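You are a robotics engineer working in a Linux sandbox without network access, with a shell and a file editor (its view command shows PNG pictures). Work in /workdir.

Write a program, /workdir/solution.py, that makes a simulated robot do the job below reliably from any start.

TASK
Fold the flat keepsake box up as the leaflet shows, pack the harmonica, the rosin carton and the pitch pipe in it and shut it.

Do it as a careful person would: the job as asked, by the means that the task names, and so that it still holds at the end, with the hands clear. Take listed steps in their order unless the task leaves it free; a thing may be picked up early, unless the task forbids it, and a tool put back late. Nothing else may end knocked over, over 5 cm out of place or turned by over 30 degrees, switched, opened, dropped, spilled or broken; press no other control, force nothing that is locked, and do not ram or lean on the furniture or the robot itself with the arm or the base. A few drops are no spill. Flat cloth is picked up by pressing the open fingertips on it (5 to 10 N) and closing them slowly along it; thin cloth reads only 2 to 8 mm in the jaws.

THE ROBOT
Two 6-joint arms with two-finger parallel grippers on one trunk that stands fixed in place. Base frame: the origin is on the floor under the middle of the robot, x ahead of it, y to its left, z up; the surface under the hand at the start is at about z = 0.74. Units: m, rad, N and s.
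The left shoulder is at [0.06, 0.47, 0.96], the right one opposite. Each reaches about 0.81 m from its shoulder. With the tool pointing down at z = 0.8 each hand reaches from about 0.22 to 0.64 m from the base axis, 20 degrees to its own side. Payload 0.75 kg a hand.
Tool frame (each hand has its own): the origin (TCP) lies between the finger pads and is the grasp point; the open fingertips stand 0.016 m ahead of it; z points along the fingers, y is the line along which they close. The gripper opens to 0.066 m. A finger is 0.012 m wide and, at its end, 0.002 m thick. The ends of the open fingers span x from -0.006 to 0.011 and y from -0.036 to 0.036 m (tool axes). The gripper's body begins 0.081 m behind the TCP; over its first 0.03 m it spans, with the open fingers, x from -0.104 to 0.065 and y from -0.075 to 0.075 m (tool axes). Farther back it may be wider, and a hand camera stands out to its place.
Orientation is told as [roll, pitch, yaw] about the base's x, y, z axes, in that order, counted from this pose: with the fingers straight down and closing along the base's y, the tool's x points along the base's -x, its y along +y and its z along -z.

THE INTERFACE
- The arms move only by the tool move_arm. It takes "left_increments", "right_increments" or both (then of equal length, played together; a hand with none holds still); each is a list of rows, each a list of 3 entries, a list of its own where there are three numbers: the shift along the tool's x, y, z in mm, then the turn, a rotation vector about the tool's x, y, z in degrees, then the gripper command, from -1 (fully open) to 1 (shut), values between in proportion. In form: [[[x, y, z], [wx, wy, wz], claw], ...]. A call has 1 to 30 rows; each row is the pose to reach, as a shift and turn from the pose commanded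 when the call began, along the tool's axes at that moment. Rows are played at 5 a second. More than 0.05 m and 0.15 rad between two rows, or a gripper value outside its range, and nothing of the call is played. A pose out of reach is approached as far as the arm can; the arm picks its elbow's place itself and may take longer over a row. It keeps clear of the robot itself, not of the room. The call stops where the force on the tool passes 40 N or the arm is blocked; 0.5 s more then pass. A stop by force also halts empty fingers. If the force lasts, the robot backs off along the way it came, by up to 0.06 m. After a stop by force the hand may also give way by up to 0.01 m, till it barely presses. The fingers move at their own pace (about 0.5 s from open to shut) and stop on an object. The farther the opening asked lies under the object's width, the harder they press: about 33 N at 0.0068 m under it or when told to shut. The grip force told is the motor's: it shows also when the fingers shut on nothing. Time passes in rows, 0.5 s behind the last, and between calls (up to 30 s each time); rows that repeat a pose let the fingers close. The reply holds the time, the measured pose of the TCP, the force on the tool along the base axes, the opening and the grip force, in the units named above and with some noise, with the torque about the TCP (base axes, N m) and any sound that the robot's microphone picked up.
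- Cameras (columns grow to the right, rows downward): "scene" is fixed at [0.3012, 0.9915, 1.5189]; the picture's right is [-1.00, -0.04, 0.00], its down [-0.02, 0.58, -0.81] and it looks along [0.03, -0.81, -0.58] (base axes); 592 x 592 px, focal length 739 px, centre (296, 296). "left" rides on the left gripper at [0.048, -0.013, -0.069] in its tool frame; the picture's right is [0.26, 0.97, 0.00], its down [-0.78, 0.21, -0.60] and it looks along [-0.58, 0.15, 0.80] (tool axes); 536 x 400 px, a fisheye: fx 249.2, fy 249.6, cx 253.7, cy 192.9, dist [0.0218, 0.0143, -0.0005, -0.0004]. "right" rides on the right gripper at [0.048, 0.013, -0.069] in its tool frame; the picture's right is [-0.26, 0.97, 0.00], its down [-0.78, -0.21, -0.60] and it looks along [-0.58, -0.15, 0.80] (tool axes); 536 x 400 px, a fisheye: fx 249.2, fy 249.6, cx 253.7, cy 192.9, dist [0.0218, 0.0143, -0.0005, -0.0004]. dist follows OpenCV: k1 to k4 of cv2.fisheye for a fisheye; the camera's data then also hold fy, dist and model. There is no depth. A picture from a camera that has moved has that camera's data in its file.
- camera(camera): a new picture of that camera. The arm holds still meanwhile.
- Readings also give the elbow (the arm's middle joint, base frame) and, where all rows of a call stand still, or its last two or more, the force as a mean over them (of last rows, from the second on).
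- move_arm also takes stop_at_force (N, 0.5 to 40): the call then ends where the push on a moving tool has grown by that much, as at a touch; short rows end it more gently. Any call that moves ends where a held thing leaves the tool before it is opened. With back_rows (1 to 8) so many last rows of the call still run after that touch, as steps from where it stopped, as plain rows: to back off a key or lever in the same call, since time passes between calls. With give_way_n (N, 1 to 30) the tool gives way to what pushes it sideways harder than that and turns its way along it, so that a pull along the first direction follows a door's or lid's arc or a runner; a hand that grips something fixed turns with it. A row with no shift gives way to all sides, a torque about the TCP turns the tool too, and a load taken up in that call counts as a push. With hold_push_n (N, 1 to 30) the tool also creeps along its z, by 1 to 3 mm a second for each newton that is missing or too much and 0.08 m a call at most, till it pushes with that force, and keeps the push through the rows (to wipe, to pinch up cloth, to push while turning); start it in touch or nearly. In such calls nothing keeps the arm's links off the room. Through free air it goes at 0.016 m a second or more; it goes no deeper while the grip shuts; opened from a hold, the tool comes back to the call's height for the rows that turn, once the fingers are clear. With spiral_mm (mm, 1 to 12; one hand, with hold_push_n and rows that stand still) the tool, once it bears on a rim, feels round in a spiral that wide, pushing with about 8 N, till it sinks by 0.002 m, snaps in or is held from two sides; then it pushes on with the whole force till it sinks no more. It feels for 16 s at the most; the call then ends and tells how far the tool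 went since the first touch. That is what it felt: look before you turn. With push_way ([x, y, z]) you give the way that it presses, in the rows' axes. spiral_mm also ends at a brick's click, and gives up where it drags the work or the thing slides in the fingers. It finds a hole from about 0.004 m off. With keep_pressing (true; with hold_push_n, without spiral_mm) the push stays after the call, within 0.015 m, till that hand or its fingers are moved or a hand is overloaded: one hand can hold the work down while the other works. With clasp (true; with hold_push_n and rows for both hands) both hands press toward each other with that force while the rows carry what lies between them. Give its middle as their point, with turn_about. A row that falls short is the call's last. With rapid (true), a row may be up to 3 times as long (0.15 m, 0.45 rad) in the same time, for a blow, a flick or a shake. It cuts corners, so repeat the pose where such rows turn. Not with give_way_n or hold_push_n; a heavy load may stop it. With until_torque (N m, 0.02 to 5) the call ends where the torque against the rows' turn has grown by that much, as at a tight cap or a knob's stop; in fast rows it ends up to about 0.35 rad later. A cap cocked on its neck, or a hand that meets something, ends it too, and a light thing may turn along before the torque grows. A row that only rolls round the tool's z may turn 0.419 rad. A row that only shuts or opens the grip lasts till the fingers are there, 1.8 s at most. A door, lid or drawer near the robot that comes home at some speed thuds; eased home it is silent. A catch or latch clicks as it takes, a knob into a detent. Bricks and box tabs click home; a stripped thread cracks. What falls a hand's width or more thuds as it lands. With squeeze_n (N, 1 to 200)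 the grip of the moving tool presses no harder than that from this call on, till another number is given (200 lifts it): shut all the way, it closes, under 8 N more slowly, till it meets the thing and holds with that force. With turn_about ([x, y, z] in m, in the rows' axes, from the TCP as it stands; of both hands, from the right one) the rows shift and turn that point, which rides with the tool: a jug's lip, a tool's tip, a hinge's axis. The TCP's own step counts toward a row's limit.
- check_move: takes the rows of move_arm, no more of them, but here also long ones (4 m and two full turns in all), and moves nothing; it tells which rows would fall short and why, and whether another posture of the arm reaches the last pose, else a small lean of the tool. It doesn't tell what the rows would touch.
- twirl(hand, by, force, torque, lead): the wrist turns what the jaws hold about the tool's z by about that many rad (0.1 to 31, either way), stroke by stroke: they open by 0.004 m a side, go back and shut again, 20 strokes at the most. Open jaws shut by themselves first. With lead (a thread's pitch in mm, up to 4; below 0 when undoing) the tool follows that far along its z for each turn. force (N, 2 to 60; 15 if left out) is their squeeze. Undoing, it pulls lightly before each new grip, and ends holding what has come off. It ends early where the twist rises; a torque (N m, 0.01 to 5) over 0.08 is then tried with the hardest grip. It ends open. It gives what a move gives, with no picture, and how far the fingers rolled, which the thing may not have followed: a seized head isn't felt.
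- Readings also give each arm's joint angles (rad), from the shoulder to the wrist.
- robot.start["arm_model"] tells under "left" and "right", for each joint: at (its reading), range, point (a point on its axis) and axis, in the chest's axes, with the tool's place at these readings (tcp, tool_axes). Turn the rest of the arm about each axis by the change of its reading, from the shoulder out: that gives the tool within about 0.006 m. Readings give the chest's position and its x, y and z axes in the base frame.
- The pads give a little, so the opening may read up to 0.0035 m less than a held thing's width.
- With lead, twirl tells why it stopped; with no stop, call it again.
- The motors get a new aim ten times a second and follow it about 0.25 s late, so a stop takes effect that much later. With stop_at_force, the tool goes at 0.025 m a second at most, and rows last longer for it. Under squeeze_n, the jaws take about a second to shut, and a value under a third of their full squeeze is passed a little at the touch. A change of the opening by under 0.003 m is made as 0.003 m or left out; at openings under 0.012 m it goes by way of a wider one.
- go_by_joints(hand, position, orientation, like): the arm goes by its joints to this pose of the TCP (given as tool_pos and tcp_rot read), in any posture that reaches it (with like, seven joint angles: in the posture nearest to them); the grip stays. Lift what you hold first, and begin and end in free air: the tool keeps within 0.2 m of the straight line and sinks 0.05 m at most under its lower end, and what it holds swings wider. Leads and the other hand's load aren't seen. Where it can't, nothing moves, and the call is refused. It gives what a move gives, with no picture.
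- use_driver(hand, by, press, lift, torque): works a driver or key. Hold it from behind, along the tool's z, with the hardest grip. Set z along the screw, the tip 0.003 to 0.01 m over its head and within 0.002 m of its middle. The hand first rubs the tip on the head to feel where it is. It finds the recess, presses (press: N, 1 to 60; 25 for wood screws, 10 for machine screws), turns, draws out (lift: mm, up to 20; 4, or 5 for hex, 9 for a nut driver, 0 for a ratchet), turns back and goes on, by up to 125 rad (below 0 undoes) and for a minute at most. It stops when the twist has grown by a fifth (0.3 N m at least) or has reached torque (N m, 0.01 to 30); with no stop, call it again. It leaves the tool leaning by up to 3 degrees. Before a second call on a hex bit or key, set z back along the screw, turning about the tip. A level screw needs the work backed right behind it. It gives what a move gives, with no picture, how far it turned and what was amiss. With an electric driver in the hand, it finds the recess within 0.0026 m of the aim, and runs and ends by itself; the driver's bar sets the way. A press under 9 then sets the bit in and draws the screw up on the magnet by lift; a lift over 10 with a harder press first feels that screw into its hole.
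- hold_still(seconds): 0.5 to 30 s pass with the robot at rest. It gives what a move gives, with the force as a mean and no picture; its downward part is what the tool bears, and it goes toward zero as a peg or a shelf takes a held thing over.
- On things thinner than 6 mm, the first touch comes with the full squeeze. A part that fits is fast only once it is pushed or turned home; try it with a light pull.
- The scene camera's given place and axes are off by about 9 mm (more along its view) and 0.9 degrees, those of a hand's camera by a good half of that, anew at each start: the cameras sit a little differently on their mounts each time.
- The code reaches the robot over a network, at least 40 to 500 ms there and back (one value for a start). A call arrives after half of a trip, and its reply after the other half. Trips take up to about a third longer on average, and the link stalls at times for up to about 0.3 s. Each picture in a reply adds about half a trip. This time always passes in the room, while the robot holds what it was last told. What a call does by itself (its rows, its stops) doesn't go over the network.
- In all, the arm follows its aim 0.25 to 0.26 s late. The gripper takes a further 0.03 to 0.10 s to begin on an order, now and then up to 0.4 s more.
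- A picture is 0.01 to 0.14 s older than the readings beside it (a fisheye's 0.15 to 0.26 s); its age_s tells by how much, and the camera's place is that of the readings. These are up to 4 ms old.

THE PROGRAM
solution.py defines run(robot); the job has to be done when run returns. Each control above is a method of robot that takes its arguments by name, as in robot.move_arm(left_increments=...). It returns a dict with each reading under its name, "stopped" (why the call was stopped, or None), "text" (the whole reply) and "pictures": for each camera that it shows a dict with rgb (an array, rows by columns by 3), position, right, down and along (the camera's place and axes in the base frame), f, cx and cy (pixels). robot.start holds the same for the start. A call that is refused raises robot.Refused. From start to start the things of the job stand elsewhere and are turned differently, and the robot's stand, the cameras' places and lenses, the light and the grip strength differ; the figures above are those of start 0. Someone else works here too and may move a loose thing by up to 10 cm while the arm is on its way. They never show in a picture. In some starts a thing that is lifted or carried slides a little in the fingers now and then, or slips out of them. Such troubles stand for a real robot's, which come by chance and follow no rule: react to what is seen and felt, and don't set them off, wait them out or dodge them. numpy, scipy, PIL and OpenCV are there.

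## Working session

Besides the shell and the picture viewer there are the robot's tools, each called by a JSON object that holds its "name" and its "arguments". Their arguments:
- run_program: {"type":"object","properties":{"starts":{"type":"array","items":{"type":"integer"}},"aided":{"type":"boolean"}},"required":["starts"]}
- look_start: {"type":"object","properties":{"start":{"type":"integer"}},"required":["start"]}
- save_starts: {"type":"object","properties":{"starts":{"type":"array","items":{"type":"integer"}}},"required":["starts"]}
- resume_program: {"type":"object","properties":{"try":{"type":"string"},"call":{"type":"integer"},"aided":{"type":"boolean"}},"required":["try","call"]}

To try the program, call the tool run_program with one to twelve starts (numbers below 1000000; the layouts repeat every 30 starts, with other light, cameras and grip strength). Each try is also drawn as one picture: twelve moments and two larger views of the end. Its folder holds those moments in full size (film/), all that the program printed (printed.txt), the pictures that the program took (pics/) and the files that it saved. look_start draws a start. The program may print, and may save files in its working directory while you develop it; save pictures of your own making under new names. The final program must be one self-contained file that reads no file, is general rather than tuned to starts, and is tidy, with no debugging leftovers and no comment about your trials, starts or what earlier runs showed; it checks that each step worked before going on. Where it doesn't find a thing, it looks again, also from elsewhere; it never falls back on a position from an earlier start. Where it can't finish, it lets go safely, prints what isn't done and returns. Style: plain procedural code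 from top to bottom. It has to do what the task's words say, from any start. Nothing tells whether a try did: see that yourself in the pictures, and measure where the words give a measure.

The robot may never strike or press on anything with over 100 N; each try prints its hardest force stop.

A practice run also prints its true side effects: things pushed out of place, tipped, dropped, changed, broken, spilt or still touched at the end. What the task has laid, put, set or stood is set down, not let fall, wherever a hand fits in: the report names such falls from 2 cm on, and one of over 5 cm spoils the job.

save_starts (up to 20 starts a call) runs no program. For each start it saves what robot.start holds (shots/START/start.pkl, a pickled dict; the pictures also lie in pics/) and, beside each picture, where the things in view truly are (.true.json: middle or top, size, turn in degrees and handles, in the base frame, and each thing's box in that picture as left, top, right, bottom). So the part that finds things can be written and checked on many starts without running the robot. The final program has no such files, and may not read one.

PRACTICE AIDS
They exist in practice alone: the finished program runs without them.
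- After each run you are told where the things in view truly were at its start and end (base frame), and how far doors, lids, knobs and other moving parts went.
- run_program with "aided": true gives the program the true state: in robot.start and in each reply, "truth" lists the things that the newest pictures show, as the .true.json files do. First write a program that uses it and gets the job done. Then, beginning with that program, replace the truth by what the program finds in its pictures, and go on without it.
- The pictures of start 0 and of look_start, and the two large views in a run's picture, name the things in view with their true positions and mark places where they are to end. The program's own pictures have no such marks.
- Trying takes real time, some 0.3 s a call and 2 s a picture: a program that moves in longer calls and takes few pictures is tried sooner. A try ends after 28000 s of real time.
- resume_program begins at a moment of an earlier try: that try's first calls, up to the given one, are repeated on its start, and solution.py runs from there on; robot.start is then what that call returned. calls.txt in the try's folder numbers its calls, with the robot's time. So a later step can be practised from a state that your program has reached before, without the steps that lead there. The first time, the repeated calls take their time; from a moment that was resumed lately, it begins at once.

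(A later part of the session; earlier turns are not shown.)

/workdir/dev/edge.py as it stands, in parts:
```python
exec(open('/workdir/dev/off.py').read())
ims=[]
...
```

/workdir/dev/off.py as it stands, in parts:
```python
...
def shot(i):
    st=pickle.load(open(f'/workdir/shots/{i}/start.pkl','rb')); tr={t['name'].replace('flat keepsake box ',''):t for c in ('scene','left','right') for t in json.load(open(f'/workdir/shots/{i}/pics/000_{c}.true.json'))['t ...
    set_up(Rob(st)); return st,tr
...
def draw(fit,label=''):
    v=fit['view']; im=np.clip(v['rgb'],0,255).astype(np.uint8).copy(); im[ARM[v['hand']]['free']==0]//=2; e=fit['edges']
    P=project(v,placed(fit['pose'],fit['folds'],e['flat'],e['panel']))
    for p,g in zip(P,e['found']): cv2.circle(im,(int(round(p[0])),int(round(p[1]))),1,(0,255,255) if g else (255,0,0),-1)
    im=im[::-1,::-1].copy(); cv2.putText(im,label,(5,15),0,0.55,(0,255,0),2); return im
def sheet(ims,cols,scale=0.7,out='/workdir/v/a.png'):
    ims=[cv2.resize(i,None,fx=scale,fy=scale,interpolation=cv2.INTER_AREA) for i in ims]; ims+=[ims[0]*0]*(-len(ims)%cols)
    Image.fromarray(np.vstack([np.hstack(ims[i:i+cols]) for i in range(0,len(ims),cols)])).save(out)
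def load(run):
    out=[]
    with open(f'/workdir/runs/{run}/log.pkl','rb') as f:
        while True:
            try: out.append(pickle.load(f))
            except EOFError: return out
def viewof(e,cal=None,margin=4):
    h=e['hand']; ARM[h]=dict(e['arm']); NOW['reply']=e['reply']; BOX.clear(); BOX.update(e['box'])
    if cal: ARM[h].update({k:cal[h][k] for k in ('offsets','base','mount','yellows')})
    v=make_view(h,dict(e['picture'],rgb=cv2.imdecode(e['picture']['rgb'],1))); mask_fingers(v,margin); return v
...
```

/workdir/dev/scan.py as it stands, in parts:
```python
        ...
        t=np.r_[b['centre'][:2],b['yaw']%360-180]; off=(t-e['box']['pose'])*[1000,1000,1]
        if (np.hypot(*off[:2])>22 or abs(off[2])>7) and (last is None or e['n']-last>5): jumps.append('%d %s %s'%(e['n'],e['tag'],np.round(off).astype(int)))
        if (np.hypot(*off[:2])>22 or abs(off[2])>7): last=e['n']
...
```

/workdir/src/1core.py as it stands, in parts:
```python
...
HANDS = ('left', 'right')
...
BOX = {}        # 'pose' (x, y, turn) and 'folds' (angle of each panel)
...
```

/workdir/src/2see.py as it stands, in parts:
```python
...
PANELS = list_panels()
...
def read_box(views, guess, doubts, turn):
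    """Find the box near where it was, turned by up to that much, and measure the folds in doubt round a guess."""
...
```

```bash
cd /workdir; for s in 40 53 56; do echo == $s; sed -n '/CHECKPOINT pack/,$p' runs/078_start$s/notes.txt | grep -v bias | cut -c1-190 | head -17; done
```

```text
== 40
[1114 1942s 3494s] CHECKPOINT pack
[1130 1971s 3529s]    push 68.692 back wall=36 lid=12 flap=86 far wing=66 near wing=65 [ 0.362 -0.041 17.   ]
[1131 1974s 3535s]    push 94.846 back wall=36 lid=17 flap=86 far wing=66 near wing=65 [ 0.362 -0.041 17.   ]
[1132 1977s 3544s]    push 121.000 back wall=36 lid=30 flap=86 far wing=66 near wing=65 [ 0.362 -0.041 17.   ]
   MOVE 1133 [-15   5   0] -3 _run_code>shut>enter_wings
   MOVE 1134 [34 20  0] -1 _run_code>shut>enter_wings
[1134 1980s 3554s]    near in back wall=36 lid=23 flap=86 far wing=66 near wing=68 [ 0.381 -0.016 13.   ]
   MOVE 1135 [  9 -18   0] 3 shut>enter_wings>lift
   MOVE 1137 [ 3 -1  0] -5 shut>enter_wings>go
[1139 1989s 3580s]    both back wall=90 lid=27 flap=85 far wing=59 near wing=67 [ 0.393 -0.032  9.   ] [-6.633 -0.652 -5.158] [ 9.893 -2.272  0.378]
[1140 1990s 3583s]    both back wall=90 lid=27 flap=85 far wing=59 near wing=66 [ 0.392 -0.033  9.   ] [-0.57   0.933 -1.875] [ 5.304 -2.555  1.337]
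   MOVE 1141 [-4 -2  1] -5 shut>enter_wings>together
[1141 1991s 3588s]    both back wall=90 lid=35 flap=78 far wing=59 near wing=66 [ 0.388 -0.035  4.   ] [-0.909  3.362 -2.893] [0.749 0.102 1.262]
[1142 1992s 3590s]    both back wall=90 lid=42 flap=73 far wing=59 near wing=64 [ 0.389 -0.036  0.   ] [3.91  3.485 0.783] [2.615 0.017 4.758]
   MOVE 1143 [-7 11 -5] 1 shut>enter_wings>together
[1143 1993s 3593s]    both back wall=90 lid=42 flap=78 far wing=59 near wing=62 [ 0.382 -0.025  1.   ] [7.517 4.432 4.898] [ 7.172 -0.506 15.994]
   MOVE 1144 [-17   5  -1] -7 shut>enter_wings>together
== 53
[1203 2088s 3733s] CHECKPOINT pack
[1218 2117s 3773s] look 0.84 [ 0.363 -0.038 16.523] [-3.726  1.593 -0.477] 
[1232 2152s 3817s]    push 66.189 back wall=32 lid=12 flap=84 far wing=65 near wing=59 [ 0.367 -0.04  17.   ]
[1233 2155s 3824s]    push 93.594 back wall=32 lid=17 flap=84 far wing=65 near wing=59 [ 0.367 -0.04  17.   ]
[1234 2158s 3831s]    push 121.000 back wall=32 lid=29 flap=84 far wing=65 near wing=59 [ 0.367 -0.04  17.   ]
[1236 2161s 3844s]    near in back wall=32 lid=32 flap=84 far wing=65 near wing=86 [ 0.37  -0.039 18.   ]
   MOVE 1237 [13  9 -1] 1 shut>enter_wings>lift
   MOVE 1239 [ 6 -2  1] -10 shut>enter_wings>go
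[1241 2168s 3862s]    both back wall=91 lid=25 flap=82 far wing=64 near wing=62 [ 0.391 -0.03   7.   ] [-8.839 -4.701 -2.546] [ 6.552 -2.229 -0.591]
[1242 2169s 3864s]    both back wall=91 lid=25 flap=83 far wing=64 near wing=61 [ 0.386 -0.028  7.   ] [-3.372 -2.451 -4.193] [ 2.556 -1.588  0.769]
[1243 2170s 3868s]    both back wall=91 lid=31 flap=78 far wing=64 near wing=62 [ 0.385 -0.027  6.   ] [-2.418  2.193 -5.207] [ 3.52  -1.499  0.961]
[1244 2171s 3871s]    both back wall=91 lid=38 flap=71 far wing=64 near wing=62 [ 0.387 -0.03   3.   ] [ 3.592  2.606 -1.919] [ 7.68  -3.997  3.538]
[1245 2172s 3875s]    both back wall=91 lid=42 flap=77 far wing=63 near wing=62 [ 0.386 -0.025  2.   ] [ 5.905  4.813 -1.919] [ 9.318 -3.073 11.37 ]
   MOVE 1246 [ 1 11  1] 1 shut>enter_wings>together
[1246 2173s 3878s]    both back wall=91 lid=43 flap=96 far wing=59 near wing=60 [ 0.387 -0.014  3.   ] [9.265 2.246 1.96 ] [12.425 -0.591 25.286]
   MOVE 1247 [-19  10  -1] -6 shut>enter_wings>together
[1247 2174s 3881s]    both back wall=91 lid=44 flap=85 far wing=56 near wing=56 [ 0.368 -0.004 -3.   ] [ 4.883 -1.303  4.513] [1.911 2.343 6.489]
== 56
[1224 2150s 4135s] CHECKPOINT pack
[1237 2177s 4183s]    push 68.118 back wall=36 lid=12 flap=88 far wing=61 near wing=65 [ 0.365 -0.036 18.   ]
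[1238 2179s 4190s]    push 94.559 back wall=36 lid=17 flap=88 far wing=61 near wing=65 [ 0.365 -0.036 18.   ]
[1239 2182s 4199s]    push 121.000 back wall=36 lid=30 flap=88 far wing=61 near wing=65 [ 0.365 -0.036 18.   ]
[1241 2186s 4214s]    near in back wall=36 lid=33 flap=88 far wing=61 near wing=102 [ 0.366 -0.036 18.   ]
   MOVE 1242 [16  9 -1] 2 shut>enter_wings>lift
   MOVE 1244 [ 6 -3  0] -12 shut>enter_wings>go
[1246 2192s 4234s]    both back wall=91 lid=26 flap=85 far wing=60 near wing=67 [ 0.392 -0.026  6.   ] [-7.45  -2.563 -0.455] [ 8.009 -0.644 -0.388]
[1247 2193s 4236s]    both back wall=91 lid=26 flap=89 far wing=60 near wing=65 [ 0.391 -0.025  6.   ] [-3.661 -1.93   1.33 ] [ 2.88  -1.947  1.135]
[1248 2194s 4239s]    both back wall=91 lid=33 flap=92 far wing=60 near wing=65 [ 0.39  -0.027  5.   ] [-2.491  0.131 -5.527] [ 4.387 -2.576 -0.061]
[1249 2195s 4241s]    both back wall=91 lid=41 flap=88 far wing=60 near wing=65 [ 0.392 -0.029  3.   ] [ 1.419  3.058 -6.247] [ 7.694 -4.109  2.29 ]
   MOVE 1250 [ 2 13  0] -1 shut>enter_wings>together
[1250 2196s 4245s]    both back wall=91 lid=42 flap=97 far wing=60 near wing=63 [ 0.394 -0.016  2.   ] [7.111 2.784 3.23 ] [12.184 -1.278 15.251]
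   MOVE 1251 [-27   2  -5] -9 shut>enter_wings>together
[1251 2197s 4247s]    both back wall=91 lid=42 flap=83 far wing=60 near wing=63 [ 0.367 -0.014 -7.   ] [-1.018 -2.842  7.539] [ 0.214 -0.707 -2.022]
   MOVE 1252 [3 8 0] -2 shut>enter_wings>together
[1252 2198s 4250s]    both back wall=91 lid=30 flap=83 far wing=60 near wing=62 [ 0.37  -0.006 -9.   ] [-0.11  -0.198  7.353] [-2.852  1.06  -3.483]
```

```bash
cd /workdir; for s in 44 48; do echo == $s; sed -n '/CHECKPOINT far/,$p' runs/078_start$s/notes.txt | grep -E "stroke|MOVE" | cut -c1-260 | head -11; done; cat runs/078_start42/notes.txt | cut -c1-200; diff <(sed -n '/^def enter_wings/,/^def tuck/p' dev/src_bak5/8shut.py) <(sed -n '/^def enter_wings/,/^def tuck/p' src/8shut.py)
```

```text
== 44
   ODD 467 ['stopped in row 2 (right hand): the force on the tool passed its limit at 40 N (the readings are from after the stop); the commanded pose is now the measured one'] [[0.0, 0.0, 0.5], [2.7, 2.6, -1.1]] stroke>bear
[467 798s 1330s] stroke near side rest 0 behind 9 lean -3 w 57 reached 0/160  OVER true 0.100 foot -6.3  | -3:w66 f0 a0, -3:w58 f2 a0, -3:w57 f0 a0
   ODD 486 ['stopped in row 2 (right hand): the force on the tool passed its limit at 40 N (the readings are from after the stop); the commanded pose is now the measured one'] [[0.4, 0.1, -0.4], [1.0, 1.1, 1.1]] stroke>bear
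[486 834s 1396s] stroke near side rest 0 behind 9 lean -4 w 51 reached 0/160  OVER true 0.200 foot -4.3  | -4:w64 f0 a0, -4:w56 f0 a0, -4:w51 f6 a0
   MOVE 507 [6 1 0] 0 crease>stroke>bear
   ODD 507 ['stopped in row 2 (right hand): the force on the tool passed its limit at 40 N (the readings are from after the stop); the commanded pose is now the measured one'] [[0.5, -0.1, 0.1], [3.7, 3.4, -0.8]] stroke>bear
[507 872s 1473s] stroke near side rest 0 behind 9 lean 3 w 52 reached 0/160  OVER true 0.300 foot -3.4  | -3:w66 f0 a0, -3:w58 f0 a0, -3:w54 f8 a0, -3:w54 f21 a1, 3:w52 f0 a0
   MOVE 543 [6 1 0] 1 crease>stroke>bear
[543 935s 1590s] stroke near side rest 0 behind 9 lean 9 w 40 reached 0/160 SLIP  true 0.000 foot -10.2  | -3:w66 f0 a0, -3:w58 f0 a0, -3:w56 f13 a-0, -3:w56 f22 a-0, 3:w51 f5 a5, 9:w40 f0 a0
   ODD 561 ['stopped in row 2 (right hand): the force on the tool passed its limit at 40 N (the readings are from after the stop); the commanded pose is now the measured one'] [[0.6, 0.2, 0.8], [2.7, 2.3, -0.6]] stroke>bear
[561 971s 1648s] stroke near side rest 0 behind 9 lean -3 w 56 reached 0/160  OVER true 0.100 foot -6.3  | -3:w65 f0 a0, -3:w57 f0 a0, -3:w56 f0 a0
== 48
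   ODD 380 ['stopped in row 2 (right hand): the force on the tool passed its limit at 40 N (the readings are from after the stop); the commanded pose is now the measured one'] [[0.2, -0.4, 0.0], [0.8, 0.0, 0.3]] stroke>bear
[380 621s 917s] stroke near side rest 0 behind 9 lean -3 w 60 reached 0/160  OVER true 0.100 foot -6.7  | -3:w66 f0 a0, -3:w58 f0 a0, -3:w60 f0 a0
   ODD 400 ['stopped in row 3 (right hand): the force on the tool passed its limit at 40 N (the readings are from after the stop); the commanded pose is now the measured one'] [[-0.1, 0.6, 0.3], [3.1, 2.9, 3.4]] stroke>bear
[400 657s 982s] stroke near side rest 0 behind 9 lean 3 w 58 reached 0/160  OVER true 3.100 foot -9.5  | -3:w65 f0 a0, -3:w60 f9 a0, -3:w60 f16 a0, 3:w58 f7 a3
   MOVE 422 [8 2 0] 0 crease>stroke>bear
[423 696s 1068s] stroke near side rest 0 behind 9 lean 9 w 46 reached 0/160 SLIP  true 0.400 foot -10.5  | -3:w66 f0 a1, -3:w58 f0 a1, -3:w57 f15 a1, -3:w57 f15 a1, 3:w53 f14 a6, 9:w46 f0 a0
   MOVE 457 [7 2 0] 1 crease>stroke>bear
[458 756s 1173s] stroke near side rest 0 behind 9 lean 10 w 44 reached 0/160 SLIP  true 0.500 foot -10.3  | -2:w66 f0 a0, -2:w58 f0 a1, -2:w58 f15 a0, 4:w54 f10 a5, 10:w44 f0 a0
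   MOVE 479 [10  1  0] 0 crease>stroke>bear
   ODD 479 ['stopped in row 3 (right hand): the force on the tool passed its limit at 40 N (the readings are from after the stop); the commanded pose is now the measured one'] [[0.2, 0.7, 1.3], [3.8, 3.9, 4.0]] stroke>bear
[479 797s 1253s] stroke near side rest 0 behind 9 lean 3 w 58 reached 0/160  OVER true 0.600 foot -17.0  | -3:w66 f0 a0, -3:w58 f1 a0, -3:w55 f13 a0, -3:w53 f15 a0, -3:w53 f15 a0, 3:w58 f0 a1
Traceback (most recent call last):
  File "solution.py", line 1759, in attempt
    step()
    ~~~~^^
  File "solution.py", line 868, in calibrate
    raise RuntimeError(f'the {hand} camera does not see the flat box well enough')
RuntimeError: the left camera does not see the flat box well enough

Traceback (most recent call last):
  File "solution.py", line 1840, in stages
    if not attempt(*step): print('GAVE UP', name); return
           ~~~~~~~^^^^^^^
  File "solution.py", line 1759, in attempt
    step()
    ~~~~^^
  File "solution.py", line 856, in calibrate
    BOX.update(pose=first_sight(), folds=dict(FLAT))
                    ~~~~~~~~~~~^^
  File "solution.py", line 797, in first_sight
    view = make_view('right', NOW['reply']['pictures']['right'])
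                              ~~~~~~~~~~~~~~~~~~~~~~~~^^^^^^^^^
KeyError: 'right'

13a14,15
>     play({'right': path('right', [near(121, 0.08)], 0.008, push=3 * U)})
>     note('   near in', lidst())
18c20
<     together([far(121, 0.105)], [near(121, 0.105)])
---
>     go('left', far(121, 0.105)[0], free=True)
21c23
<         together([far(121, u)], [near(121, u)], 5 * U)
---
>         together([far(121, u)], [near(121, 0.08)], 5 * U)
23a26,27
>         if any(true_pose(hand)[0][2] > ARM[hand]['aim'][0][2] + 0.012 for hand in HANDS):
>             break       # a wing has landed on a side
27,28c31,32
<     together([far(152, 0.105)], [near(152, 0.105)])
<     together([far(152, 0.125)], [near(152, 0.105, 0.04)])
---
>     together([far(swing, 0.105)], [near(swing, 0.105)])
>     together([far(swing, 0.125)], [near(swing, 0.105, 0.04)])
```

```bash
cd /workdir; cat > dev/slips.py <<'E'
import sys,re,collections,glob
for run in sys.argv[1:]:
    C=collections.defaultdict(lambda:[0,0,0,0]); 
    for f in glob.glob('/workdir/runs/%s_*/notes.txt'%run):
        last=None
        for l in open(f):
            m=re.search(r'stroke (\w+ ?\w*?) rest (\d+) behind (\d+) lean (-?\d+) w (\d+) reached (-?\d+)/(\d+) (SLIP)? ?(OVER)? ?true (\S+)',l)
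            if m:
                r=int(m.group(2)); cat=0 if r<3 else 3 if r<20 else 20 if r<33 else 33
                c=C[m.group(1),cat]; c[0]+=1; c[1]+=bool(m.group(8)); c[2]+=bool(m.group(9)); last=(c,r)
            elif last and '] look' in l:
                g=re.search(r'(?:farS|nearS|flap|innerW|nearWg|farWg)=(-?\d+)~',l)
                if g and int(g.group(1))>=last[1]+5: last[0][3]+=1
                last=None
    print(run,'n/slip/over/gain:',' | '.join('%s %d: %s'%(k[0],k[1],'/'.join(map(str,C[k]))) for k in sorted(C)))
E
python3 dev/slips.py 075 078
```

```text
075 n/slip/over/gain: far side 0: 25/22/0/6 | far side 3: 9/0/0/9 | far side 20: 11/0/1/11 | far side 33: 20/0/2/20 | far wing 0: 24/18/2/10 | far wing 3: 10/4/3/10 | far wing 20: 3/0/0/3 | far wing 33: 12/0/0/12 | flap 0: 12/4/4/11 | flap 3: 9/5/0/5 | flap 20: 10/1/1/8 | flap 33: 15/0/0/14 | inner wall 0: 11/1/0/11 | inner wall 3: 1/0/0/1 | near side 0: 12/6/5/12 | near side 3: 10/0/2/10 | near side 20: 6/0/0/6 | near side 33: 27/0/8/23 | near wing 0: 32/22/6/10 | near wing 3: 3/0/1/3 | near wing 20: 8/0/1/7 | near wing 33: 9/0/0/9
078 n/slip/over/gain: far side 0: 19/15/1/9 | far side 3: 10/0/2/9 | far side 20: 11/0/0/11 | far side 33: 18/0/3/17 | far wing 0: 13/12/0/9 | far wing 3: 8/0/0/8 | far wing 20: 3/0/0/3 | far wing 33: 10/0/0/9 | flap 0: 9/7/1/9 | flap 3: 5/1/0/5 | flap 20: 4/2/0/4 | flap 33: 14/0/0/14 | inner wall 0: 9/1/0/9 | inner wall 3: 1/0/0/1 | near side 0: 50/21/24/9 | near side 3: 5/0/1/4 | near side 20: 7/0/0/7 | near side 33: 21/0/6/19 | near wing 0: 21/9/10/8 | near wing 3: 10/0/7/6 | near wing 20: 4/0/0/4 | near wing 33: 7/0/0/7
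```

```bash
cd /workdir; for s in 30 35 39 41 43 45 51 52 54 57; do echo == $s; sed -n '/CHECKPOINT pack/,$p' runs/075_start$s/notes.txt | grep -E "push 121|both" | head -9 | python3 -c "
import sys,re
o=[];p0=None
for l in sys.stdin:
    m=re.search(r'lid=(-?\d+) flap=\d+ far wing=(\d+) near wing=(\d+) \[(.*?)\]',l); p=[float(x) for x in m.group(4).split()]; p0=p0 or p
    o.append('%s:%s/%s(%d,%d,%d)'%(m.group(1),m.group(2),m.group(3),round((p[0]-p0[0])*1000),round((p[1]-p0[1])*1000),p[2]-p0[2]))
print(' '.join(o))"; done
```

```text
== 30
30:64/61(0,0,0) 31:63/61(0,0,0) 29:95/87(1,5,0) 30:111/93(6,7,0) 38:119/101(7,4,-1) 45:114/102(7,4,-1) 51:112/102(10,3,-2) 64:111/98(16,-2,-6) 63:88/87(-3,-5,-5)
== 35
30:68/64(0,0,0) 30:68/64(-1,1,0) 28:102/92(1,5,1) 30:116/94(5,6,1) 40:118/99(8,5,0) 46:114/99(9,4,0) 52:112/99(10,4,-1) 62:111/95(17,0,-4) 62:87/87(3,-3,-4)
== 39
30:63/66(0,0,0) 31:63/65(0,1,-1) 28:93/92(-3,5,0) 28:100/104(-1,5,0) 37:116/112(-1,5,0) 42:116/112(2,4,0) 49:114/113(6,5,0) 57:113/113(8,4,-1) 60:87/87(-6,-1,-2)
== 41
31:61/58(0,0,0) 31:62/58(-1,1,-1) 29:98/81(2,6,-1) 30:114/83(7,7,0) 35:117/94(10,5,-1) 43:113/94(12,4,-2) 50:111/94(12,4,-2) 62:110/88(18,1,-5) 63:88/87(5,-7,-6)
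== 43
30:67/62(0,0,0) 31:67/62(0,0,-1) 28:98/84(0,6,0) 30:109/92(2,6,0) 34:118/103(5,5,-1) 42:113/103(6,4,-1) 48:111/104(9,5,-2) 59:110/103(11,4,-3) 62:88/87(-3,-4,-4)
== 45
30:66/61(0,0,0) 30:66/61(-1,1,0) 28:99/82(2,6,0) 29:117/85(7,9,0) 35:117/97(9,6,-2) 42:113/99(9,6,-2) 49:111/99(12,6,-3) 60:110/98(15,5,-5) 60:88/87(-9,-2,-5)
== 51
30:63/65(0,0,0) 31:63/65(0,0,0) 30:88/95(1,3,0) 31:98/104(1,3,0) 37:119/111(3,2,0) 44:115/112(6,1,-1) 52:112/112(7,1,-1) 59:111/112(9,0,-2) 62:87/87(-9,-3,0)
== 52
30:60/59(0,0,0) 31:61/59(0,1,0) 29:98/84(4,7,-1) 29:119/88(10,9,0) 38:116/95(11,7,-1) 46:113/95(11,7,-2) 55:111/94(14,5,-3) 66:111/87(22,-1,-8) 66:87/87(1,-8,-9)
== 54
29:62/66(0,0,0) 31:62/66(0,1,0) 29:94/96(0,3,0) 30:103/102(2,4,0) 36:122/110(3,3,0) 44:117/111(5,2,0) 50:115/111(9,4,-1) 63:113/111(9,4,-1) 62:87/87(3,-3,-1)
== 57
29:65/56(0,0,0) 29:65/57(-5,2,-5) 25:117/71(10,12,-9) 27:120/72(12,12,-9) 32:118/74(17,10,-11) 40:98/73(19,8,-12) 41:68/73(22,16,-12) 41:67/73(21,33,-9) 41:55/73(21,32,-9)
```

```bash
cd /workdir; cat > /tmp/c.py <<'E'
exec(open('/workdir/dev/off.py').read())
L=load('078_start42'); print(len(L),[e['hand'][0] for e in L])
ims=[]
for e in L:
    if e['hand']=='left':
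        v=viewof(e); im=np.clip(v['rgb'],0,255).astype(np.uint8)[::-1,::-1].copy()
        b=e['truth']['flat keepsake box']
        cv2.putText(im,'%d %s %s'%(e['n'],np.round(e['box']['pose'],2),np.round(e['arm'].get('yellows',0),2)),(5,20),0,0.6,(0,255,0),2); ims.append(im)
sheet(ims[:20],5,0.5)
E
python3 /tmp/c.py
```

```text
41 ['r', 'r', 'r', 'r', 'r', 'r', 'r', 'r', 'r', 'r', 'r', 'r', 'r', 'r', 'l', 'l', 'l', 'l', 'l', 'l', 'l', 'l', 'l', 'l', 'l', 'l', 'l', 'l', 'l', 'l', 'l', 'l', 'l', 'l', 'l', 'l', 'l', 'l', 'l', 'l', 'l']
```

View /workdir/v/a.png

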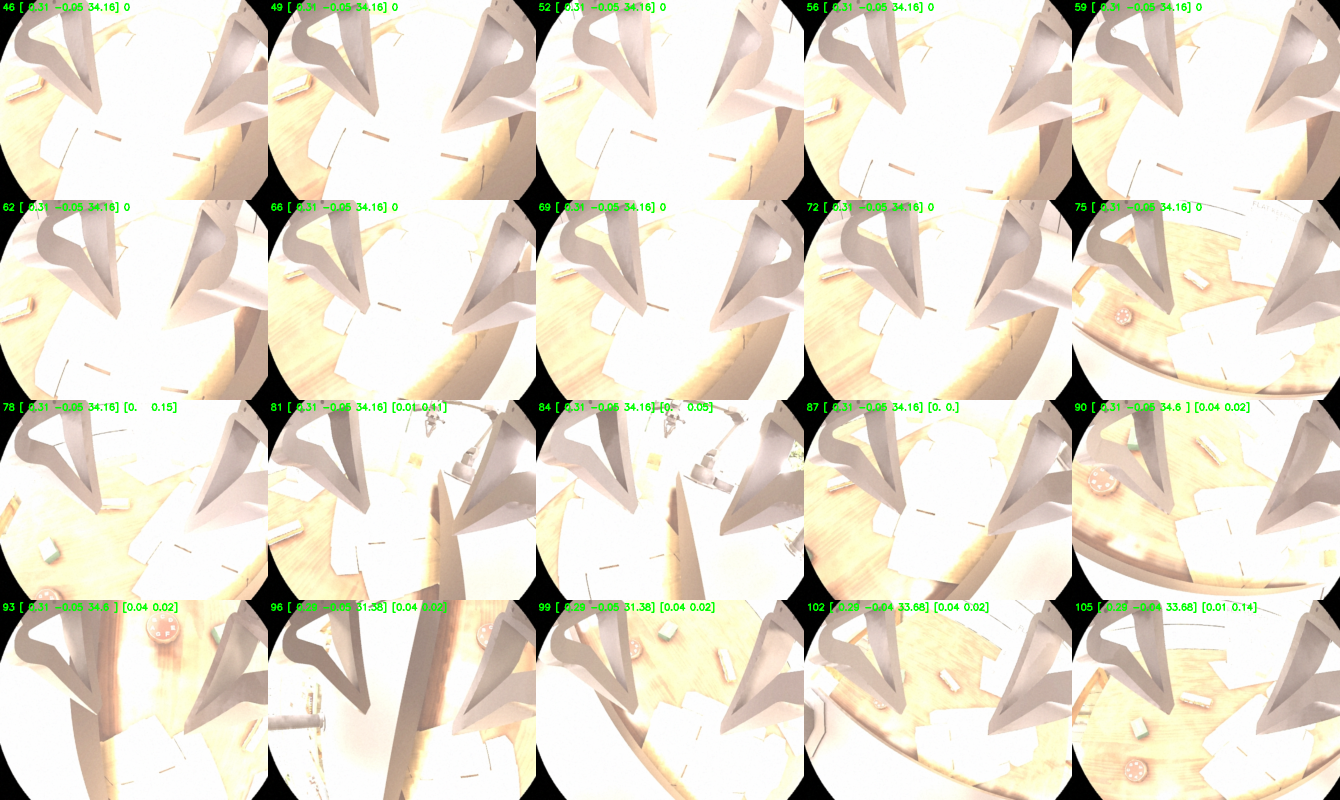

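{"name": "save_starts", "arguments": {"starts": [1000,1001,1002,1003,1004,1005,1006,1007,1008,1009,1010,1011,1012,1013,1014,1015,1016,1017,1018,1019]}}

```text
shots/1000: start.pkl, pics/000_scene.true.json, pics/000_right.true.json, pics/000_left.true.json
shots/1001: start.pkl, pics/000_scene.true.json, pics/000_right.true.json, pics/000_left.true.json
shots/1002: start.pkl, pics/000_scene.true.json, pics/000_right.true.json, pics/000_left.true.json
shots/1003: start.pkl, pics/000_scene.true.json, pics/000_right.true.json, pics/000_left.true.json
shots/1004: start.pkl, pics/000_scene.true.json, pics/000_right.true.json, pics/000_left.true.json
shots/1005: start.pkl, pics/000_scene.true.json, pics/000_right.true.json, pics/000_left.true.json
shots/1006: start.pkl, pics/000_scene.true.json, pics/000_right.true.json, pics/000_left.true.json
shots/1007: start.pkl, pics/000_scene.true.json, pics/000_right.true.json, pics/000_left.true.json
shots/1008: start.pkl, pics/000_scene.true.json, pics/000_right.true.json, pics/000_left.true.json
shots/1009: start.pkl, pics/000_scene.true.json, pics/000_right.true.json, pics/000_left.true.json
shots/1010: start.pkl, pics/000_scene.true.json, pics/000_right.true.json, pics/000_left.true.json
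shots/1011: start.pkl, pics/000_scene.true.json, pics/000_right.true.json, pics/000_left.true.json
shots/1012: start.pkl, pics/000_scene.true.json, pics/000_right.true.json, pics/000_left.true.json
shots/1013: start.pkl, pics/000_scene.true.json, pics/000_right.true.json, pics/000_left.true.json
shots/1014: start.pkl, pics/000_scene.true.json, pics/000_right.true.json, pics/000_left.true.json
shots/1015: start.pkl, pics/000_scene.true.json, pics/000_right.true.json, pics/000_left.true.json
shots/1016: start.pkl, pics/000_scene.true.json, pics/000_right.true.json, pics/000_left.true.json
shots/1017: start.pkl, pics/000_scene.true.json, pics/000_right.true.json, pics/000_left.true.json
shots/1018: start.pkl, pics/000_scene.true.json, pics/000_right.true.json, pics/000_left.true.json
shots/1019: start.pkl, pics/000_scene.true.json, pics/000_right.true.json, pics/000_left.true.json
```

{"name": "save_starts", "arguments": {"starts": [1020,1021,1022,1023,1024,1025,1026,1027,1028,1029,1030,1031,1032,1033,1034,1035,1036,1037,1038,42]}}

```text
shots/1020: start.pkl, pics/000_scene.true.json, pics/000_right.true.json, pics/000_left.true.json
shots/1021: start.pkl, pics/000_scene.true.json, pics/000_right.true.json, pics/000_left.true.json
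shots/1022: start.pkl, pics/000_scene.true.json, pics/000_right.true.json, pics/000_left.true.json
shots/1023: start.pkl, pics/000_scene.true.json, pics/000_right.true.json, pics/000_left.true.json
shots/1024: start.pkl, pics/000_scene.true.json, pics/000_right.true.json, pics/000_left.true.json
shots/1025: start.pkl, pics/000_scene.true.json, pics/000_right.true.json, pics/000_left.true.json
shots/1026: start.pkl, pics/000_scene.true.json, pics/000_right.true.json, pics/000_left.true.json
shots/1027: start.pkl, pics/000_scene.true.json, pics/000_right.true.json, pics/000_left.true.json
shots/1028: start.pkl, pics/000_scene.true.json, pics/000_right.true.json, pics/000_left.true.json
shots/1029: start.pkl, pics/000_scene.true.json, pics/000_right.true.json, pics/000_left.true.json
shots/1030: start.pkl, pics/000_scene.true.json, pics/000_right.true.json, pics/000_left.true.json
shots/1031: start.pkl, pics/000_scene.true.json, pics/000_right.true.json, pics/000_left.true.json
shots/1032: start.pkl, pics/000_scene.true.json, pics/000_right.true.json, pics/000_left.true.json
shots/1033: start.pkl, pics/000_scene.true.json, pics/000_right.true.json, pics/000_left.true.json
shots/1034: start.pkl, pics/000_scene.true.json, pics/000_right.true.json, pics/000_left.true.json
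shots/1035: start.pkl, pics/000_scene.true.json, pics/000_right.true.json, pics/000_left.true.json
shots/1036: start.pkl, pics/000_scene.true.json, pics/000_right.true.json, pics/000_left.true.json
shots/1037: start.pkl, pics/000_scene.true.json, pics/000_right.true.json, pics/000_left.true.json
shots/1038: start.pkl, pics/000_scene.true.json, pics/000_right.true.json, pics/000_left.true.json
shots/42: start.pkl, pics/000_scene.true.json, pics/000_right.true.json, pics/000_left.true.json
```

```bash
cd /workdir; cat > /tmp/e.py <<'E'
exec(open('/workdir/dev/off.py').read())
ids=sorted(int(d) for d in os.listdir('/workdir/shots')); rows=[]
for i in ids:
    st=pickle.load(open(f'/workdir/shots/{i}/start.pkl','rb'))
    for h in HANDS:
        p=st['pictures'][h]; im=p['rgb']; r,c=np.indices(im.shape[:2]); m=np.hypot(c-p['cx'],r-p['cy'])<250
        g=im[m].astype(float)
        rows.append((g[:,1].mean(),i,h,np.median(g[:,1]),(g[:,1]>=252).mean(),(g[:,0]>=252).mean(),im))
rows.sort(key=lambda r:-r[0])
print([(r[1],r[2][0],round(r[0]),round(r[4],2)) for r in rows[:24]]); print([(r[1],r[2][0],round(r[0])) for r in rows[-10:]]); print(np.percentile([r[0] for r in rows],[5,25,50,75,95]))
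rows.sort(key=lambda r:-r[4]); print([(r[1],r[2][0],round(r[0]),round(r[4],2)) for r in rows[:20]])
sel=sorted(rows,key=lambda r:-r[0]); sel=sel[:15]+sel[-5:]
ims=[]
for r in sel:
    im=r[6][::-1,::-1].copy(); cv2.putText(im,'%d %s'%(r[1],r[2]),(5,30),0,1,(0,255,0),2); ims.append(im)
sheet(ims,5,0.5)
E
python3 /tmp/e.py
```

```text
[(42, 'l', 227, np.float64(0.34)), (1010, 'r', 158, np.float64(0.15)), (4, 'r', 142, np.float64(0.13)), (1017, 'r', 139, np.float64(0.03)), (1, 'r', 138, np.float64(0.09)), (26, 'r', 137, np.float64(0.08)), (1016, 'r', 135, np.float64(0.06)), (3, 'r', 132, np.float64(0.01)), (20, 'r', 130, np.float64(0.01)), (29, 'r', 129, np.float64(0.0)), (27, 'r', 126, np.float64(0.0)), (1036, 'r', 126, np.float64(0.0)), (1034, 'r', 125, np.float64(0.0)), (21, 'r', 124, np.float64(0.0)), (1019, 'r', 124, np.float64(0.0)), (12, 'r', 123, np.float64(0.0)), (1033, 'r', 122, np.float64(0.0)), (0, 'r', 122, np.float64(0.0)), (9, 'r', 121, np.float64(0.0)), (1035, 'r', 120, np.float64(0.0)), (1, 'l', 120, np.float64(0.02)), (1010, 'l', 120, np.float64(0.1)), (16, 'r', 118, np.float64(0.0)), (1023, 'r', 118, np.float64(0.0))]
[(20, 'l', 82), (1013, 'l', 82), (1012, 'l', 81), (25, 'l', 80), (1003, 'l', 80), (1014, 'l', 79), (13, 'l', 78), (0, 'l', 77), (6, 'l', 76), (5, 'l', 72)]
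[ 80.98  92.66 103.26 113.67 132.31]
[(42, 'l', 227, np.float64(0.34)), (1010, 'r', 158, np.float64(0.15)), (4, 'r', 142, np.float64(0.13)), (1010, 'l', 120, np.float64(0.1)), (1, 'r', 138, np.float64(0.09)), (26, 'r', 137, np.float64(0.08)), (1016, 'r', 135, np.float64(0.06)), (1008, 'l', 118, np.float64(0.04)), (1017, 'r', 139, np.float64(0.03)), (1, 'l', 120, np.float64(0.02)), (1023, 'l', 112, np.float64(0.02)), (3, 'r', 132, np.float64(0.01)), (20, 'r', 130, np.float64(0.01)), (18, 'r', 110, np.float64(0.01)), (1017, 'l', 110, np.float64(0.01)), (1026, 'l', 107, np.float64(0.01)), (1004, 'l', 104, np.float64(0.0)), (1023, 'r', 118, np.float64(0.0)), (1020, 'l', 104, np.float64(0.0)), (7, 'l', 118, np.float64(0.0))]
```

View /workdir/v/a.png

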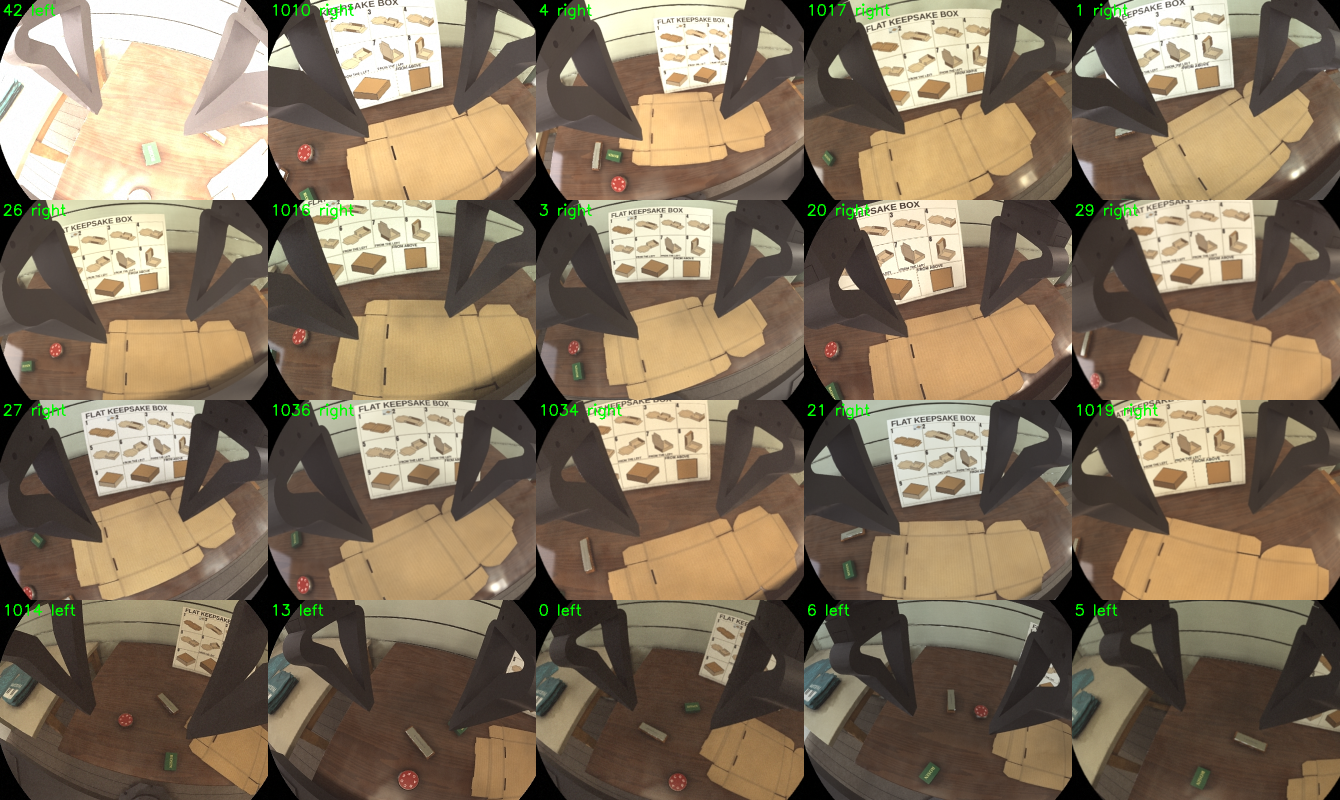

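```bash
cd /workdir; f(){ sed -n '/CHECKPOINT pack/,$p' runs/078_start$1/notes.txt | grep -vE "bias|guesses|push|File|~~|\^\^|^    [a-z]|Traceback|^$" | python3 -c "
import sys,re
L=list(sys.stdin)
for i,l in enumerate(L):
    if 'both' in l and i+1<len(L) and any('both' in x for x in L[i+1:i+3]): continue
    if 'MOVE' in l and ('together' in l): continue
    l=re.sub(r'\d+s \d+s','',l); l=re.sub(r' +',' ',l); l=re.sub(r'~[\d.]+','',l); l=l.replace('the force on the tool passed its limit at 40 N (the readings are from after the stop); the commanded pose is now the measured one','F')
    print(l.strip()[:170])" | head -$2; }; echo == 67; f 67 48; echo == 40; f 40 16 | tail -9
```

```text
== 67
[1095 ] CHECKPOINT pack
MOVE 1111 [11 3 2] 4 _run_code>shut>enter_wings
[1111 ] near in back wall=35 lid=32 flap=83 far wing=61 near wing=87 [ 0.376 -0.032 19. ]
MOVE 1112 [11 9 -1] 0 shut>enter_wings>lift
MOVE 1114 [ 5 -4 0] -10 shut>enter_wings>go
[1123 ] both back wall=91 lid=39 flap=66 far wing=49 near wing=45 [ 0.369 -0.019 -8. ] [-2.465 -1.667 -3.187] [-5.367 1.607 -3.337]
[1132 ] look 0.57 [ 0.368 -0.019 -8.904] [-0.262 -0.892 -0.904] backW=42/91 lid=19/20 flap=104/68 farWg=54/49 nearWg=58/45
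[1147 ] look 0.62 [ 0.381 -0.031 16.784] [17.844 4.173 -0.216] flap=104/68 farWg=54/49 nearWg=58/45
[1160 ] look 0.64 [ 0.382 -0.035 16.569] [18.423 4.154 -0.431] flap=104/68 farWg=54/49 nearWg=58/45
[1173 ] look 0.62 [ 0.38 -0.032 17.588] [18.188 5.097 -0.412] flap=104/68 farWg=54/49 nearWg=58/45
[1186 ] look 0.64 [ 0.381 -0.033 17.015] [17.883 4.798 0.015] flap=104/68 farWg=54/49 nearWg=58/45
[1199 ] look 0.57 [ 0.381 -0.035 16.431] [19.019 5.356 -0.569] backW=42/38 flap=104/68 farWg=54/49 nearWg=58/45
ODD 1203 ['stopped in row 3 (right hand): F'] [[-0.2, 0.4, 0.1], [-12.2, -12.9, -0.7]] shift>stay
[1212 ] look 0.70 [ 0.338 -0.045 11.12 ] [-1.742 -1.762 -0.88 ] backW=42/36 flap=104/68 farWg=54/49 nearWg=58/45
RuntimeError: the box could not be moved into place
[1227 ] look 0.61 [ 0.339 -0.044 11.239] [-0.89 -1.183 -0.761] backW=28/36 lid=32/18 flap=104/68 farWg=50/49 nearWg=55/45
[1242 ] look 0.61 [ 0.383 -0.031 16.385] [18.238 4.26 -0.615] backW=28/36 lid=32/18 flap=104/68 nearWg=55/45
[1255 ] look 0.54 [ 0.38 -0.032 17.011] [17.352 4.907 0.011] backW=28/36 lid=32/18 flap=104/68 nearWg=55/45
[1268 ] look 0.57 [ 0.381 -0.031 16.946] [18.396 4.97 -0.054] backW=28/36 lid=32/18 flap=104/68 nearWg=55/45
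[1281 ] look 0.54 [ 0.386 -0.031 17.25 ] [24.306 6.382 -0.75 ] backW=28/36 lid=32/18 flap=104/68 nearWg=55/45
[1294 ] look 0.61 [ 0.338 -0.047 13.22 ] [ 0.666 -1.558 0.22 ] backW=28/38 lid=32/18 flap=104/68 nearWg=55/45
[1307 ] look 0.57 [ 0.391 -0.029 16.513] [22.836 5.438 -0.487] backW=28/38 lid=32/18 flap=104/68 nearWg=55/45
RuntimeError: the box could not be moved into place
[1322 ] look 0.64 [ 0.366 -0.036 16.703] [-1.922 -1.826 -0.297] backW=30/38 lid=30/18 flap=104/68 farWg=49/49 nearWg=55/45
[1339 ] near in back wall=38 lid=42 flap=69 far wing=49 near wing=53 [ 0.369 -0.035 17. ]
MOVE 1340 [ 7 2 -1] 1 shut>enter_wings>lift
MOVE 1342 [ 3 -14 0] -11 shut>enter_wings>go
[1349 ] both back wall=89 lid=36 flap=83 far wing=49 near wing=49 [ 0.36 -0.041 -4. ] [-0.464 -0.721 0.757] [-0.07 -0.431 -3.191]
[1357 ] look 0.57 [ 0.361 -0.042 -4.753] [-0.43 -0.903 -0.753] backW=39/86 lid=22/20 flap=104/83 farWg=54/49 nearWg=58/49
[1372 ] look 0.57 [ 0.387 -0.027 16.425] [22.639 5.694 -0.575] flap=104/83 farWg=54/49 nearWg=58/49
[1385 ] look 0.68 [ 0.346 -0.035 5.131] [ 1.19 -1.573 -0.869] backW=39/35 flap=104/83 farWg=54/49 nearWg=58/49
[1398 ] look 0.54 [ 0.385 -0.029 16.088] [19.82 4.442 -0.912] backW=39/35 flap=104/83 farWg=54/49 nearWg=58/49
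[1411 ] look 0.50 [ 0.384 -0.03 17.026] [19.816 4.573 -0.974] backW=39/35 flap=104/83 nearWg=58/49
ODD 1415 ['stopped in row 4 (right hand): F'] [[-0.1, -0.5, -0.2], [-0.7, -2.3, -0.1]] shift>stay
MOVE 1422 [ 202 -104 -678] -27 look>point_camera>travel
ODD 1422 ['heard: thud, thud'] [[-0.3, -0.2, 0.8], [0.9, 1.9, 5.0]] point_camera>travel
[1424 ] look 0.00 [ 0.213 -0.187 8. ] [-246. -14. -30.] backW=39/28 lid=22/14 flap=104/83 farWg=54/49
[1427 ] look 0.00 [ 0.213 -0.187 -7. ] [-246. -14. -45.] backW=39/28 lid=22/14 flap=104/83 farWg=54/49
[1430 ] look 0.00 [ 0.213 -0.151 -31. ] [-246. 22. -69.] backW=39/28 lid=22/14 flap=104/83 farWg=54/49
[1433 ] look 0.00 [ 0.213 -0.187 -10. ] [-246. -14. -48.] backW=39/28 lid=22/14 flap=104/83 farWg=54/49
RuntimeError: the box was lost from sight
== 40
[1153 ] look 0.21 [ 0.366 -0.045 -4.543] [ 0.765 -25.558 1.457] backW=37/38 lid=41/16 flap=101/73 farWg=62/59 nearWg=61/58
[1159 ] look 0.37 [ 0.37 -0.03 -6.039] [ 4.653 -10.965 -0.039] backW=36/38 lid=34/16 flap=101/73 farWg=61/59 nearWg=62/58
[1165 ] look 0.40 [ 0.371 -0.027 -6.756] [ 6.197 -8.315 -0.756] backW=39/38 lid=19/16 flap=101/73 farWg=57/59 nearWg=55/58
[1171 ] look 0.25 [ 0.356 -0.145 -6.669] [ -9.224 -126.441 -0.669] backW=78/38 lid=28/16 flap=101/73 farWg=59/59 nearWg=60/58
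RuntimeError: the box was lost from sight
[1185 ] look 0.63 [ 0.37 -0.018 -6.174] [ 4.633 1.283 -0.174] backW=27/38 lid=27/16 flap=98/73 farWg=54/59 nearWg=54/58
[1200 ] look 0.41 [ 0.398 -0.072 16.935] [ 37.872 -30.881 -0.065] backW=27/38 lid=27/16 flap=98/73 farWg=54/59
[1203 ] look 0.55 [ 0.365 -0.038 16.772] [ 4.653 3.002 -0.228] backW=29/38 lid=28/16 flap=98/73 farWg=54/59 nearWg=54/58
MOVE 1221 [20 9 0] 3 _run_code>shut>enter_wings
```

```bash
cd /workdir; cat > /tmp/c.py <<'E'
exec(open('/workdir/dev/off.py').read())
def truth(e):
    t=e['truth']; b=t['flat keepsake box']; return np.r_[b['centre'][:2],b['yaw']%360-180],{k:t[k]['now'] if k in t else 0. for k in PANELS}
ims=[]
for run,ns in (('078_start67',(1129,1132,1147,1212)),('078_start40',(1150,1153,1156,1200))):
    L=load(run); print([e['n'] for e in L][-60:])
    for n in ns:
        es=[e for e in L if e['n']==n] or [min(L,key=lambda e:abs(e['n']-n))]
        e=es[0]; v=viewof(e); fit=read_box([v],dict(BOX['folds']),{},12)
        p,f=truth(e); ims.append(draw(fit,'%d %s %.2f %s'%(e['n'],e['hand'][0],fit['share'],np.round((fit['pose']-p)*[1000,1000,1]))))
        print(n,{k:(round(BOX['folds'][k]),round(f[k])) for k in ('back wall','lid','flap','far wing','near wing')})
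sheet(ims,3,0.85)
E
python3 /tmp/c.py
```

```text
Traceback (most recent call last):
  File "/tmp/c.py", line 6, in <module>
    L=load(run); print([e['n'] for e in L][-60:])
  File "<string>", line 23, in load
FileNotFoundError: [Errno 2] No such file or directory: '/workdir/runs/078_start67/log.pkl'
```

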